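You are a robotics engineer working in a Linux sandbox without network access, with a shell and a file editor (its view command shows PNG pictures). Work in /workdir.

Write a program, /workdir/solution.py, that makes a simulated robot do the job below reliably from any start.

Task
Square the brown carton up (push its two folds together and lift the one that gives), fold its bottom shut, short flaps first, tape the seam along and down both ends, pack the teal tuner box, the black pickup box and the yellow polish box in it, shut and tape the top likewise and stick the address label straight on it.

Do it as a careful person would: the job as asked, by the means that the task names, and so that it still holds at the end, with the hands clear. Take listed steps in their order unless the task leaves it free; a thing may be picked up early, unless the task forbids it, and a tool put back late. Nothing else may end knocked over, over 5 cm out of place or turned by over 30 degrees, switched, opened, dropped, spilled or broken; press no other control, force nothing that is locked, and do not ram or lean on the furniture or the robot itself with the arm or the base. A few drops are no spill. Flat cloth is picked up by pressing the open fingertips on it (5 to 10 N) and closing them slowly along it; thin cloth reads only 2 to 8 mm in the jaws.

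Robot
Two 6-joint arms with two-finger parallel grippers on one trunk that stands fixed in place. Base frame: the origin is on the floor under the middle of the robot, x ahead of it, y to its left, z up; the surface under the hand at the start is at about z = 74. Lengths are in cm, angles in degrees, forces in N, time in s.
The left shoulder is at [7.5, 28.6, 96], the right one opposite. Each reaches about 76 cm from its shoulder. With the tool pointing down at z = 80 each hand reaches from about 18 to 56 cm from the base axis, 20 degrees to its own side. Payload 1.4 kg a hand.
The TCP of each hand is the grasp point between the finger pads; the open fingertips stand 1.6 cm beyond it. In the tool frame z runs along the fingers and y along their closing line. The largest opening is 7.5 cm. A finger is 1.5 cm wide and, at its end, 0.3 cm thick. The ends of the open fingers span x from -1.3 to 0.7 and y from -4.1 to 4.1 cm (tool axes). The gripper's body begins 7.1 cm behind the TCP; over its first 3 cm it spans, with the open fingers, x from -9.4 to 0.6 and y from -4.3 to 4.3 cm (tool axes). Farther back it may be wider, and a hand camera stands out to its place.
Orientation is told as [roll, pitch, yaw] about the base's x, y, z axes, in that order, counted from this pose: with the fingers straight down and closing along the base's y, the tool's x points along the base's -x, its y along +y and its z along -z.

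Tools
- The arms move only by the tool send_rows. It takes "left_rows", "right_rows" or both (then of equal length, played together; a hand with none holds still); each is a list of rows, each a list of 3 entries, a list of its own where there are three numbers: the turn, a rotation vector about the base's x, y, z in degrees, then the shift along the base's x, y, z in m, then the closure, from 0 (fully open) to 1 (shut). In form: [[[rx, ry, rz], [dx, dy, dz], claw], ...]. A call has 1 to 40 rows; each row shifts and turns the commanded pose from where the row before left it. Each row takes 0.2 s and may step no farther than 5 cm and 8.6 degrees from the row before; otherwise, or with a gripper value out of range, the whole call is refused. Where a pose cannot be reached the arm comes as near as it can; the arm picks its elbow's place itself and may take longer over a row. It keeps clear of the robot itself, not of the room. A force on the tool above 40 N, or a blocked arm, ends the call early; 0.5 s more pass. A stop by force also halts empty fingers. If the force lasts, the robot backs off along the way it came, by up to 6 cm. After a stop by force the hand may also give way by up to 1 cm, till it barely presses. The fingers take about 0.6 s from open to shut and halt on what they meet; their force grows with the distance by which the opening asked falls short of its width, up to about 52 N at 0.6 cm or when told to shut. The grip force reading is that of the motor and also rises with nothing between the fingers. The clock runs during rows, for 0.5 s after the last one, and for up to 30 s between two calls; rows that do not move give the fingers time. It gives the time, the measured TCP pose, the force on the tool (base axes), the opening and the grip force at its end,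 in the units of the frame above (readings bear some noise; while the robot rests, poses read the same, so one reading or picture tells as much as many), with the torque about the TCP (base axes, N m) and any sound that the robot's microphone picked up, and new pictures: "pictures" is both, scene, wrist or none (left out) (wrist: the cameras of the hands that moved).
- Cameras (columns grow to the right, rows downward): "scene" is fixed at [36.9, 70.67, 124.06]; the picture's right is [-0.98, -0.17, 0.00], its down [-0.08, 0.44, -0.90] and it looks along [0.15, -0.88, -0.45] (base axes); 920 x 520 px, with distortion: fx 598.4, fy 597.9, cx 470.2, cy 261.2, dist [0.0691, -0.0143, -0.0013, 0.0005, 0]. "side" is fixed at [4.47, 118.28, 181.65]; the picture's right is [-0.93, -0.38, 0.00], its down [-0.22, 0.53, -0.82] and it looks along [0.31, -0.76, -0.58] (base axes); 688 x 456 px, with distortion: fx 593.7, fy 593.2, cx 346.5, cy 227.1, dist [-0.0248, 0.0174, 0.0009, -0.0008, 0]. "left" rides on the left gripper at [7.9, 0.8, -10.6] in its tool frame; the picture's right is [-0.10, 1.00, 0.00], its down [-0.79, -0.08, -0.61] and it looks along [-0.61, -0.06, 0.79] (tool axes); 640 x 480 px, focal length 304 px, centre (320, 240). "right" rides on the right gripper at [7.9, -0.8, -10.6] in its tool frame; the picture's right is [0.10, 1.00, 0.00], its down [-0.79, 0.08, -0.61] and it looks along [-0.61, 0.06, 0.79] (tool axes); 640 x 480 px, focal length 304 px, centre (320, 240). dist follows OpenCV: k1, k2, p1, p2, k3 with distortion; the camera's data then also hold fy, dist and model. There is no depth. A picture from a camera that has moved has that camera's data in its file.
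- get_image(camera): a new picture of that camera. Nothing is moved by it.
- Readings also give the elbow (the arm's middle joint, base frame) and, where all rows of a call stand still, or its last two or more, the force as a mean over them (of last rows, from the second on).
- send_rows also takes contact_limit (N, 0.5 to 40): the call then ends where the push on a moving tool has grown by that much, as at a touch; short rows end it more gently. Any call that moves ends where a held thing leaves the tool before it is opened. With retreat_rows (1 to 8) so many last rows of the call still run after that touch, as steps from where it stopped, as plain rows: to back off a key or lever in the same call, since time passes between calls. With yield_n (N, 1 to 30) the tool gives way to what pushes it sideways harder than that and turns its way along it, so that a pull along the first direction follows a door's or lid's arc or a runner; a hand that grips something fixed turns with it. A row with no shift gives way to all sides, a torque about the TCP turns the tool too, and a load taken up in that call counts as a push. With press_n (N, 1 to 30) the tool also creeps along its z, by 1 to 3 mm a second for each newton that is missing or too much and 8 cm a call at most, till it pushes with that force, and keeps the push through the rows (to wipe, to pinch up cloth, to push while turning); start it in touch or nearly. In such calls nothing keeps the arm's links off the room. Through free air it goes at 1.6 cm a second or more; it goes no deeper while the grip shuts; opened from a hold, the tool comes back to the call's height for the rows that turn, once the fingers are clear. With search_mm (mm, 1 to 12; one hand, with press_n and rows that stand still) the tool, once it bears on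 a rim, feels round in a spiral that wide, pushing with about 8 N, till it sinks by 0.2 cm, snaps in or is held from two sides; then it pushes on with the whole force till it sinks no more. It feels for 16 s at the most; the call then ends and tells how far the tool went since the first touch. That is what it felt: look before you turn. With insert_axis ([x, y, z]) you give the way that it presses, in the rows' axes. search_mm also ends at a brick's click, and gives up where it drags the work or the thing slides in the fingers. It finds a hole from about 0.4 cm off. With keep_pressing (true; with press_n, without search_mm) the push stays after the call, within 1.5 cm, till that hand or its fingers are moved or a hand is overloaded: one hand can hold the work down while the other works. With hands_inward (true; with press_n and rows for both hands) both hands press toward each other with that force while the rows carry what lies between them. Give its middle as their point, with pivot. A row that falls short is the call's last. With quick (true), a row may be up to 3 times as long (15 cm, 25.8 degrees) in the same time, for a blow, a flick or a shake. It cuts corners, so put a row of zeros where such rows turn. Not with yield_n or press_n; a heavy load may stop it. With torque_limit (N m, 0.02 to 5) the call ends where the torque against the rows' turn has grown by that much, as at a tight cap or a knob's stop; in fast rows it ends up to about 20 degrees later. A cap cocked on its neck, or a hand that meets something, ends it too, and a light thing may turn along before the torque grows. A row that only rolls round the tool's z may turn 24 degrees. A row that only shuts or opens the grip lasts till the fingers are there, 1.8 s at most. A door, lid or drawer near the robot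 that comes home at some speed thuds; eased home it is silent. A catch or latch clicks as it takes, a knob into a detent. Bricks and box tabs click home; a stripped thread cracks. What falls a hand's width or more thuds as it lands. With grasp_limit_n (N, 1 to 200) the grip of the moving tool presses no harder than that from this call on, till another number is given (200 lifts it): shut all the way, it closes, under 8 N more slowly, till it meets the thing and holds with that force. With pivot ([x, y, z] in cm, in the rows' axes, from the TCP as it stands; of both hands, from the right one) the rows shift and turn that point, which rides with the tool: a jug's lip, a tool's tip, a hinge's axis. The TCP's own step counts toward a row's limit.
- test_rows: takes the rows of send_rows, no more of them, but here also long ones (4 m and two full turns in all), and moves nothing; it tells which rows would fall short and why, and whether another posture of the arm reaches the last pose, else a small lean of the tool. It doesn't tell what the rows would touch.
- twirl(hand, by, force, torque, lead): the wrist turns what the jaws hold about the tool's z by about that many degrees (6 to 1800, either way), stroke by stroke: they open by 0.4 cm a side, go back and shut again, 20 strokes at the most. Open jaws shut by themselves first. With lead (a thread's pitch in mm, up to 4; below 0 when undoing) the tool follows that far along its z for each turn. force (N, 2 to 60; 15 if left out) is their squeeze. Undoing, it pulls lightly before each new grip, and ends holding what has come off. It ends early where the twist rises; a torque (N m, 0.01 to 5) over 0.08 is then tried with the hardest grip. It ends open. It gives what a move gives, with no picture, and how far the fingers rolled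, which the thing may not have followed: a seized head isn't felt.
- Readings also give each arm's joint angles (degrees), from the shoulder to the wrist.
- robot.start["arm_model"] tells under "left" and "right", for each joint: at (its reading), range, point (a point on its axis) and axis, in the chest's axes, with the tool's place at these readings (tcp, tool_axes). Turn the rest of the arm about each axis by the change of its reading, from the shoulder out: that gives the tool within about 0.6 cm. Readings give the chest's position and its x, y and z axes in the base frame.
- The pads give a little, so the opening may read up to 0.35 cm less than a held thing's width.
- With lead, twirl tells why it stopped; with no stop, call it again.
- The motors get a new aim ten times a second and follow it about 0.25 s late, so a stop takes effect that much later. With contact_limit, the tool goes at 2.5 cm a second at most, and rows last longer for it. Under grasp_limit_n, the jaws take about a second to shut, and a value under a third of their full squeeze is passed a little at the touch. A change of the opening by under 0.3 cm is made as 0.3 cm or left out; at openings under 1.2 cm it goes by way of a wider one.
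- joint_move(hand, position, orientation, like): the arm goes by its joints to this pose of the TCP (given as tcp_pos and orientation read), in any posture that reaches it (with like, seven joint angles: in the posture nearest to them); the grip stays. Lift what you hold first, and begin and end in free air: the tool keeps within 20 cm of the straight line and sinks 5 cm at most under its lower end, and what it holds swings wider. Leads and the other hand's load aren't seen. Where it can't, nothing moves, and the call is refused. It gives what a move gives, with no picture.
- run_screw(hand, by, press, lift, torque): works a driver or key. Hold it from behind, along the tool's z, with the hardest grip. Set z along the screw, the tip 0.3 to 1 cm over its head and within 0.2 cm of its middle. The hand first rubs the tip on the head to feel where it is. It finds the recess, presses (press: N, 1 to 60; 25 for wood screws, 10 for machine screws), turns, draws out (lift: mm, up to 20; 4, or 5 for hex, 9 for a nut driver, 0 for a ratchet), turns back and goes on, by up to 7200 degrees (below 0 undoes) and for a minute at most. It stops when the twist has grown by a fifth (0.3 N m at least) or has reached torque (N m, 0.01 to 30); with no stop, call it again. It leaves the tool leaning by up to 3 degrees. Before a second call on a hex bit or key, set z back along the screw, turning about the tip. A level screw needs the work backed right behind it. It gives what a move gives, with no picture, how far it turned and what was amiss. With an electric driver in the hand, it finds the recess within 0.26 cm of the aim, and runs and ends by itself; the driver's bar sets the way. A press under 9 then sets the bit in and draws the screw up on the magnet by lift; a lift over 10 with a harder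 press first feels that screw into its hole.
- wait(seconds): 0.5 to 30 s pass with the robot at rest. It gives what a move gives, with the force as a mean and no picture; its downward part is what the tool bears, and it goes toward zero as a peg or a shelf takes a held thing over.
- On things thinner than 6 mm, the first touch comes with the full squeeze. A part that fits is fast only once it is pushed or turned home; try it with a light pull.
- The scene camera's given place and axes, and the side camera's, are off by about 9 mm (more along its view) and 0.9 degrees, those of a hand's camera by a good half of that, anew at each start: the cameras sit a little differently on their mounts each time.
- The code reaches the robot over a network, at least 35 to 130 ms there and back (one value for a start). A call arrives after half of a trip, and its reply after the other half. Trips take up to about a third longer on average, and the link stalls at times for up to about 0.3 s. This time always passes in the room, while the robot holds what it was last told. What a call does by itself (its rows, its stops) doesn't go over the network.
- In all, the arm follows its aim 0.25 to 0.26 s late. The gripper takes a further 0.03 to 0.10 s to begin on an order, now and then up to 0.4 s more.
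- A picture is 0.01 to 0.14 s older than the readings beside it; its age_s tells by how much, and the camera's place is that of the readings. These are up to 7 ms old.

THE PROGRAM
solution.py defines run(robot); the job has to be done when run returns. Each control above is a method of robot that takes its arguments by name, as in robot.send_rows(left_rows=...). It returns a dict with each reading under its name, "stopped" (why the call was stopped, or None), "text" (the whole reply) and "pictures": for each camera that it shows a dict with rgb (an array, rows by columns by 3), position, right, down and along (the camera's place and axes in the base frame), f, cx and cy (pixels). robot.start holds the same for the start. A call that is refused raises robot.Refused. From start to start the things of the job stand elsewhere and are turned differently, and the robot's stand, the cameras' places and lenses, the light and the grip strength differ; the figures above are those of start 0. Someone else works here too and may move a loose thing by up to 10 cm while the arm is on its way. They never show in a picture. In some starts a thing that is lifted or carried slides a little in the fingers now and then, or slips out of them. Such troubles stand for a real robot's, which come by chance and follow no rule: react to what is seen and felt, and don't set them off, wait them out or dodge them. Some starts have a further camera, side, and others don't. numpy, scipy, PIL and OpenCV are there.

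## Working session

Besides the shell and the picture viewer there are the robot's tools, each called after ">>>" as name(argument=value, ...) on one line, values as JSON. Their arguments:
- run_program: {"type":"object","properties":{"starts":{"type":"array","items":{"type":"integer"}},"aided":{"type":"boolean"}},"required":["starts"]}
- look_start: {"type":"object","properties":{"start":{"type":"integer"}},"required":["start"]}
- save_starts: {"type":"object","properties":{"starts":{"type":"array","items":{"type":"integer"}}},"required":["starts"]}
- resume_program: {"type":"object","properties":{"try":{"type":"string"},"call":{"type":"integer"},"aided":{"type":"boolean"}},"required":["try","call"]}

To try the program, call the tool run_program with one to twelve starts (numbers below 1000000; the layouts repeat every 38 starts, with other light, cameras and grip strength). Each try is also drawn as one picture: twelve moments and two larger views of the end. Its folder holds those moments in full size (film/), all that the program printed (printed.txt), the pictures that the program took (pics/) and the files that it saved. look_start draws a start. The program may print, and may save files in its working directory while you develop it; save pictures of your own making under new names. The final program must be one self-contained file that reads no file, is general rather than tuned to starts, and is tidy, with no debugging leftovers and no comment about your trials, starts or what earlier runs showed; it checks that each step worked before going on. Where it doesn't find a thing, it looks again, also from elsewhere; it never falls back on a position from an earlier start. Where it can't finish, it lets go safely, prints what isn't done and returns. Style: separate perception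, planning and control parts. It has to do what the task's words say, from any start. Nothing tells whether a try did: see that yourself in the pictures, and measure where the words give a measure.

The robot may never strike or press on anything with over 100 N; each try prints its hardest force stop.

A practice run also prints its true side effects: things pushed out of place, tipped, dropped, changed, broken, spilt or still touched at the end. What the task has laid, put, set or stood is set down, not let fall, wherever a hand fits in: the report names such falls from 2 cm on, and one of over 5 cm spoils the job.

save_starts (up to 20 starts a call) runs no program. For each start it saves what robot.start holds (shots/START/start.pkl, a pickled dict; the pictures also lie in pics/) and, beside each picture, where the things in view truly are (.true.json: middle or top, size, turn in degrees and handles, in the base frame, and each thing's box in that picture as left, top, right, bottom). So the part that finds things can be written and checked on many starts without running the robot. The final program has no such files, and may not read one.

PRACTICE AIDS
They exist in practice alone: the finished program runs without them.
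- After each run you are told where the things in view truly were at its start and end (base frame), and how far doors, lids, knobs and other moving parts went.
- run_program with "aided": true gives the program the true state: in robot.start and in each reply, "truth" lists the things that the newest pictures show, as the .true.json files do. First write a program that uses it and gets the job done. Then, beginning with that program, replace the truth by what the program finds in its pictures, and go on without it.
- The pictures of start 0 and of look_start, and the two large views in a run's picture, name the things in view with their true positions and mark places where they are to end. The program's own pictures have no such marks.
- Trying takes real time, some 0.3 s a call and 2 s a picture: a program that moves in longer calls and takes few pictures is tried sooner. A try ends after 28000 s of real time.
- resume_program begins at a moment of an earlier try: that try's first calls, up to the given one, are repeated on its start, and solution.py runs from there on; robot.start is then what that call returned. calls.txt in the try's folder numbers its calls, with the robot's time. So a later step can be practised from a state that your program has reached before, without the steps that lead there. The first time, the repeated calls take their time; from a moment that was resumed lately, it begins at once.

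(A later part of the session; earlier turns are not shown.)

```bash
cd /workdir && wc -l src/*.py && nproc
```

```text
   158 src/a_kin.py
    94 src/b_body.py
   183 src/c_calib.py
   101 src/c_view.py
    82 src/d_things.py
   100 src/e_fit.py
   141 src/e_things.py
    89 src/f2_asquare.py
   127 src/f2_boxes.py
   126 src/f2_clamp.py
    95 src/f2_flaps.py
   115 src/f2_gun.py
   190 src/f_plan.py
   180 src/g_ctl.py
   143 src/g_eyes.py
   144 src/h1_carton.py
    70 src/h2_folding.py
    82 src/h3_taping.py
    90 src/h4_packing.py
    55 src/h9_job.py
   104 src/x_dev.py
  2469 total
2
```

```bash
cd /workdir && cat src/f2_clamp.py && cat src/h1_carton.py
```

```text
# ---------------------------------------------------------------- planning: carrying the carton between both hands

TUBE_FORCE, CARTON_FORCE, SLEW_FORCE = 6.0, 8.0, 4.0
SKEW = 2.0
END_FACE = WALL_HALF[0] + CARD / 2
FACING_THE_ROBOT = 88


def clamp_stations(lines, force):
    """A clamp's stations: the line between the hands (its x), how far they stay off the walls, their force, and the share of the way."""
    return ([(lines[0], out, 0, 0) for out in (2.2, 0.6, -0.1)]
            + [(line, 0, force, share) for line, share in zip(lines, np.linspace(0, 1, len(lines)))]
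            + [(lines[-1], out, 0, 1) for out in (0, 2.2)])


def clamp_options(hand, stations):
    """Ways for a shut hand to press the corner of its pads, which do not slip, on an end wall. It may roll about the line."""
    inward = -SIDE[hand] * X
    choices = itertools.product((38, 46, 30, 22), (0, -9, 9, -18, 18, -27, 27), range(-90, 91, 15), (0, -25, 25, -50, 50))
    for cost, lean, askew, side, roll in sorted((abs(c[0] - 38) / 40 + (c[1] / 22) ** 2 + abs(c[3]) / 150, *c) for c in choices):
        axes = turn(Y, -SIDE[hand] * lean) @ tool_axes(inward, Z) @ turn(X, askew)
        corner = vec(0.7, 0.25 * np.sign(askew), 1.6)
        yield cost, [Aim.at(line(-inward * (END_FACE + out)), line.R @ turn(X, side + share * roll) @ axes, corner, line.R @ inward * force, 0.0)
                     for line, out, force, share in stations]


def slew_options(hand, stations):
    """Ways for a shut hand to reach down to the top of an end wall and shove it."""
    inward = -SIDE[hand] * X
    for lean, side, twist in itertools.product((25, 38), range(-45, 46, 15), range(0, 360, 30)):
        axes = turn(X, side) @ turn(Y, SIDE[hand] * lean) @ turn(Z, twist) @ TOOL_DOWN
        corner = vec(-0.3 + np.sign(inward @ axes[:, 0]), 0.25 * np.sign(inward @ axes[:, 1]), 1.6)
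        yield abs(side) / 100, [Aim.at(line(-inward * (END_FACE + out)), line.R @ axes, corner, line.R @ inward * force, 0.0)
                                for line, out, force, _ in stations]


def plan_clamp(room, ways, force, options=clamp_options, size=(30, 30), middle=0.0):
    """Of some ways (lines, and the carton at their end) the first that both hands can take: their aims, and that carton."""
    for lines, carton in ways:
        stations = clamp_stations(lines, force)
        touched = [[Block(line.shifted(Z * middle), (2 * END_FACE, *size))] for line, *_ in stations]
        try:
            return {hand: room.choose(hand, options(hand, stations), ignore=[CARTON], touched=touched, least=0.5, enough=2.0) for hand in SIDE}, carton
        except Trouble:
            continue
    raise Trouble("the hands have no room to take the carton")


def level(pose, across, height, dip=0.0, swing=0.0):
    """A line along a pose's x, at a distance across it and a height over the table; it may dip and swing by some degrees."""
    place = pose(0, across, 0)
    return Pose((*place[:2], TABLE_Z + height), turn(Z, pose.yaw + swing) @ turn(Y, dip))


def outline(block):
    return Shape().solid(block, None, 3.0).rims


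def free_places(room, start, goal, below, shear=0.0):
    """The standing carton at those frames from a goal back to a start where it has room."""
    cartons = [standing(start.toward(goal, share), below, shear) for share in (1, 0.75, 0.5, 0.25, 0)]
    return [carton for carton in cartons[:-1] if room.space(outline(carton.hull()), [CARTON]) > 1.2] + cartons[-1:]


def plan_standing_up(room, middle, place):
    """The lying tube, taken near its bottom end, swings upright as it is lifted.
    The line is skewed so that the push works against the creases, which want to fold the tube flat."""
    tube = middle @ Pose(R=turn(Z, 180))
    rising = [level(tube, 4.2, height, SKEW * math.cos(swung), SKEW * math.sin(swung))
              for height, swung in ((8, 0), (13, 0.4), (17, 0.8), (19.8, 1.3))]

    def way(carton):
        over = level(carton.pose, 0.3, 19.6, 0, SKEW)
        return rising + [rising[-1].toward(over, 0.5), over, over.shifted(-Z * 2.9)], carton

    goal = Pose(place, turn(Z, np.clip(tube.yaw, 62, FACING_THE_ROBOT)))
    return plan_clamp(room, map(way, free_places(room, tube, goal, OPEN_HEIGHT)), TUBE_FORCE)


def plan_slew(room, carton, place):
    """The carton, its upper end shut, is shoved round on the table till its long wall faces the robot."""
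    def way(there):
        return [level(carton.pose.toward(there.pose, share), 0, OPEN_HEIGHT + SHUT_HEIGHT - 2.2) for share in np.linspace(0, 1, 5)], there

    places = free_places(room, carton.ground, Pose(place, turn(Z, FACING_THE_ROBOT)), OPEN_HEIGHT)
    return plan_clamp(room, map(way, places), SLEW_FORCE, slew_options, (2 * WALL_HALF[1], 20), -7.8)


ROLLING = ((2, 9.1, 0), (0.5, 11.5, 25), (-1.5, 13.2, 50), (-2.5, 14, 80), (-2.5, 15.5, 120))
LANDING = ((10, 15.5, 145), (7.5, 13.7, 145), (3.6, 12.8, 158), (0.4, 11.2, 170), (-2, 9.3, 180))


def plan_turning_over(room, carton):
    """The carton, taken low and to one side, rolls over as it is lifted, and is let down about the edge of its bottom."""
    ways = []
    for side, short in itertools.product((1, -1), (4, 8, 0)):
        stations = ROLLING + tuple((across - short, height, roll) for across, height, roll in LANDING)
        lines = [level(carton.pose, side * across, height) for across, height, _ in stations]
        hull = carton.hull(SHUT_HEIGHT).on(lines[0].inv())
        swept = np.vstack([outline(hull.on(line @ Pose(R=turn(X, side * station[2])))) for line, station in zip(lines, stations)])
        ways.append((min(room.space(swept, [CARTON]), 3.0), lines, standing(carton.ground @ Pose(-Y * side * short), SHUT_HEIGHT)))
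    return plan_clamp(room, [way[1:] for way in sorted(ways, key=lambda way: -way[0]) if way[0] > -0.5], CARTON_FORCE)


def lifting_options(cartons):
    """Ways to pinch the edge of a long flap and take the carton through a list of poses, hanging from it."""
    for side, camera, tilt, along in itertools.product((1, -1), (1, -1), (0, -15, 15, -30, 30, -45, 45), (0, -3, 3)):
        grasp = Pose((along, FLAP - 1.8, 0), turn(Z, tilt) @ tool_axes(-Y, X * camera))
        held = [Aim(carton.flap(1, side, 0) @ grasp, gap=0.0) for carton in cartons]
        first, last = held[0].changed(gap=4.0), held[-1].changed(gap=4.0)
        yield abs(tilt) / 60 + abs(along) / 10, [first.away(-first.pose.R[:, 2] * 5), first,
                                                *[aim.away(Z * 2) for aim in held], last, last.away(-last.pose.R[:, 2] * 5)]


def plan_shift(room, carton, goal):
    """A hand, and its aims that take the carton by a flap as far toward a level frame as they can; and the carton there."""
    for there in free_places(room, carton.ground, goal, carton.below)[:-1]:
        cartons = [Carton(carton.pose.toward(there.pose, share), carton.shear, carton.below) for share in np.linspace(0, 1, 4)]
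        plans = [(*room.rank(hand, lifting_options(cartons), REST[OTHER[hand]].posture(OTHER[hand]), ignore=[CARTON], enough=2.0), hand)
                 for hand in SIDE]
        _, aims, hand = max(plans, key=lambda plan: plan[0])
        if aims:
            return hand, aims, cartons[-1]
    raise Trouble("the hands have no room to move the carton")


# ---------------------------------------------------------------- control: squaring and carrying the carton

SQUARE_ENOUGH = 11


class Skill:
    def __init__(self, eyes):
        self.eyes, self.arms, self.room = eyes, eyes.arms, eyes.room

    def spread(self):
        """How far apart the points are with which the two hands work."""
        return float(np.linalg.norm(self.arms.place("left") - self.arms.place("right")))


class Squaring(Skill):
    """Opens the flat carton to a square tube."""

    def square(self):
        """Returns the frame of the front wall, on which the tube lies."""
        arms = self.arms
        for tip in TIP_HEIGHTS:
            stages, after = self.approach(tip)

            def go(stage, pace, hands=SIDE):
                arms.move({hand: stages[hand][stage] for hand in hands}, pace)

            go("beside", 1.2)
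            arms.settle(*SIDE, within=0.1)
            if np.linalg.norm(stages["left"]["drag"][0].place - stages["left"]["drag"][-1].place) > 0.5:
                go("drag", 0.5)
            go("squeeze", 0.35)
            go("pop", 0.5)
            if 35.3 < self.spread() < 37.0:
                break
            self.give_up(stages)
        else:
            raise Trouble("its fold does not give")
        go("raise", 0.9)
        go("leave", 2.0)
        go("bend", 1.0, ["right"])
        go("release", 1.0, ["right"])
        return after

    def true_up(self, middle):
        """Bends the tube over again while it leans. Returns the level frame under its middle."""
        for tries_left in (2, 1, 0):
            middle, shear = self.eyes.tube(middle)
            if shear < SQUARE_ENOUGH:
                return middle
            if tries_left:
                self.arms.travel("left", REST["left"])
                stages = plan_bending(self.room, middle, shear, self.arms.posture("left"))
                self.arms.travel("right", stages["again"][0])
                for aims in (stages["again"][1:] + stages["bend"], stages["release"]):
                    self.arms.move({"right": aims}, 1.0)
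                middle = under_middle(middle, -shear)
        raise Trouble("it does not stay square")

    def approach(self, tip):
        for _ in range(4):
            stages, after = plan_squaring(self.room, self.eyes.places[CARTON], tip)
            for hand in SIDE:
                self.arms.travel(hand, stages[hand]["above"][0])
            if self.eyes.stays(CARTON, *SIDE):
                return stages, after
        raise Trouble("it does not stay in its place")

    def give_up(self, stages):
        """Lowers a fold that has not given, or lets go of one that has slipped, and lifts both hands off."""
        arms, held = self.arms, stages["right"]["squeeze"][-1]
        if self.spread() > 37.0:
            arms.move({"right": [held.changed(push=held.push / 2), stages["right"]["squeeze"][0]]}, 0.8)
        for hand in SIDE:
            arms.relax(hand)
        arms.move({hand: arms.aim[hand].away(Z * 6) for hand in SIDE}, 1.2)


class Carrying(Skill):
    """Moves the carton by pressing it between both hands."""

    def clamp(self, aims):
        """Returns whether the hands held the carton all the way."""
        arms = self.arms

        def go(part, pace):
            arms.move({hand: aims[hand][part] for hand in SIDE}, pace)

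        for hand in SIDE:
            arms.travel(hand, aims[hand][0])
        go(1, 1.2)
        arms.settle(*SIDE)
        go(slice(2, 4), 0.4)
        held = max(np.linalg.norm(arms.miss(hand)) for hand in SIDE) < 1.5
        for k in range(4, len(aims["left"]) - 2, 2):
            if held:
                go(slice(k, min(k + 2, len(aims["left"]) - 2)), 1.0)
                held = self.spread() > 2 * END_FACE - 1.4
        arms.move({hand: [aim.away(-unit(aim.push) * out) for out in (0, 2.5)] for hand, aim in arms.aim.items()}, 0.7)
        return held

    def stand_up(self, middle, place):
        """Tries to set the lying tube on its top end. Returns whether it stands."""
        aims, carton = plan_standing_up(self.room, middle, place)
        if not self.clamp(aims):
            return False
        self.eyes.expect(carton)
        self.eyes.standing()
        return True

    def shift(self, goal):
        """Brings the standing carton to a level frame, hanging from one of its upper flaps."""
        arms, eyes = self.arms, self.eyes
        for _ in range(4):
            shift, spin = eyes.carton.ground.gap(goal)
            if shift < 1.0 and spin < 3:
                return
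            hand, aims, carton = plan_shift(self.room, eyes.carton, goal)
            arms.travel(OTHER[hand], REST[OTHER[hand]])
            arms.travel(hand, aims[0])
            arms.move({hand: aims[1]}, 1.2)
            arms.settle(hand)
            arms.grip(hand, 0.0, grasp_limit_n=FULL_GRIP)
            arms.move({hand: aims[2:-2]}, 1.0)
            arms.settle(hand)
            arms.move({hand: aims[-2].changed(gap=0.0)}, 0.7)
            arms.grip(hand, aims[-1].gap)
            arms.move({hand: aims[-1]}, 1.5)
            eyes.expect(carton)
            eyes.standing()

    def turn_over(self, place):
        """Turns the carton from its open top on to its shut bottom."""
        eyes = self.eyes
        for _ in range(5):
            slew = eyes.carton.pose.yaw < FACING_THE_ROBOT - 15
            aims, carton = plan_slew(self.room, eyes.carton, place) if slew else plan_turning_over(self.room, eyes.carton)
            if self.clamp(aims):
                eyes.expect(carton)
            if eyes.carton.below < OPEN_HEIGHT:
                return eyes.standing()
            eyes.standing(SHUT, shears=[0])
        raise Trouble("the hands do not get hold of it")
```

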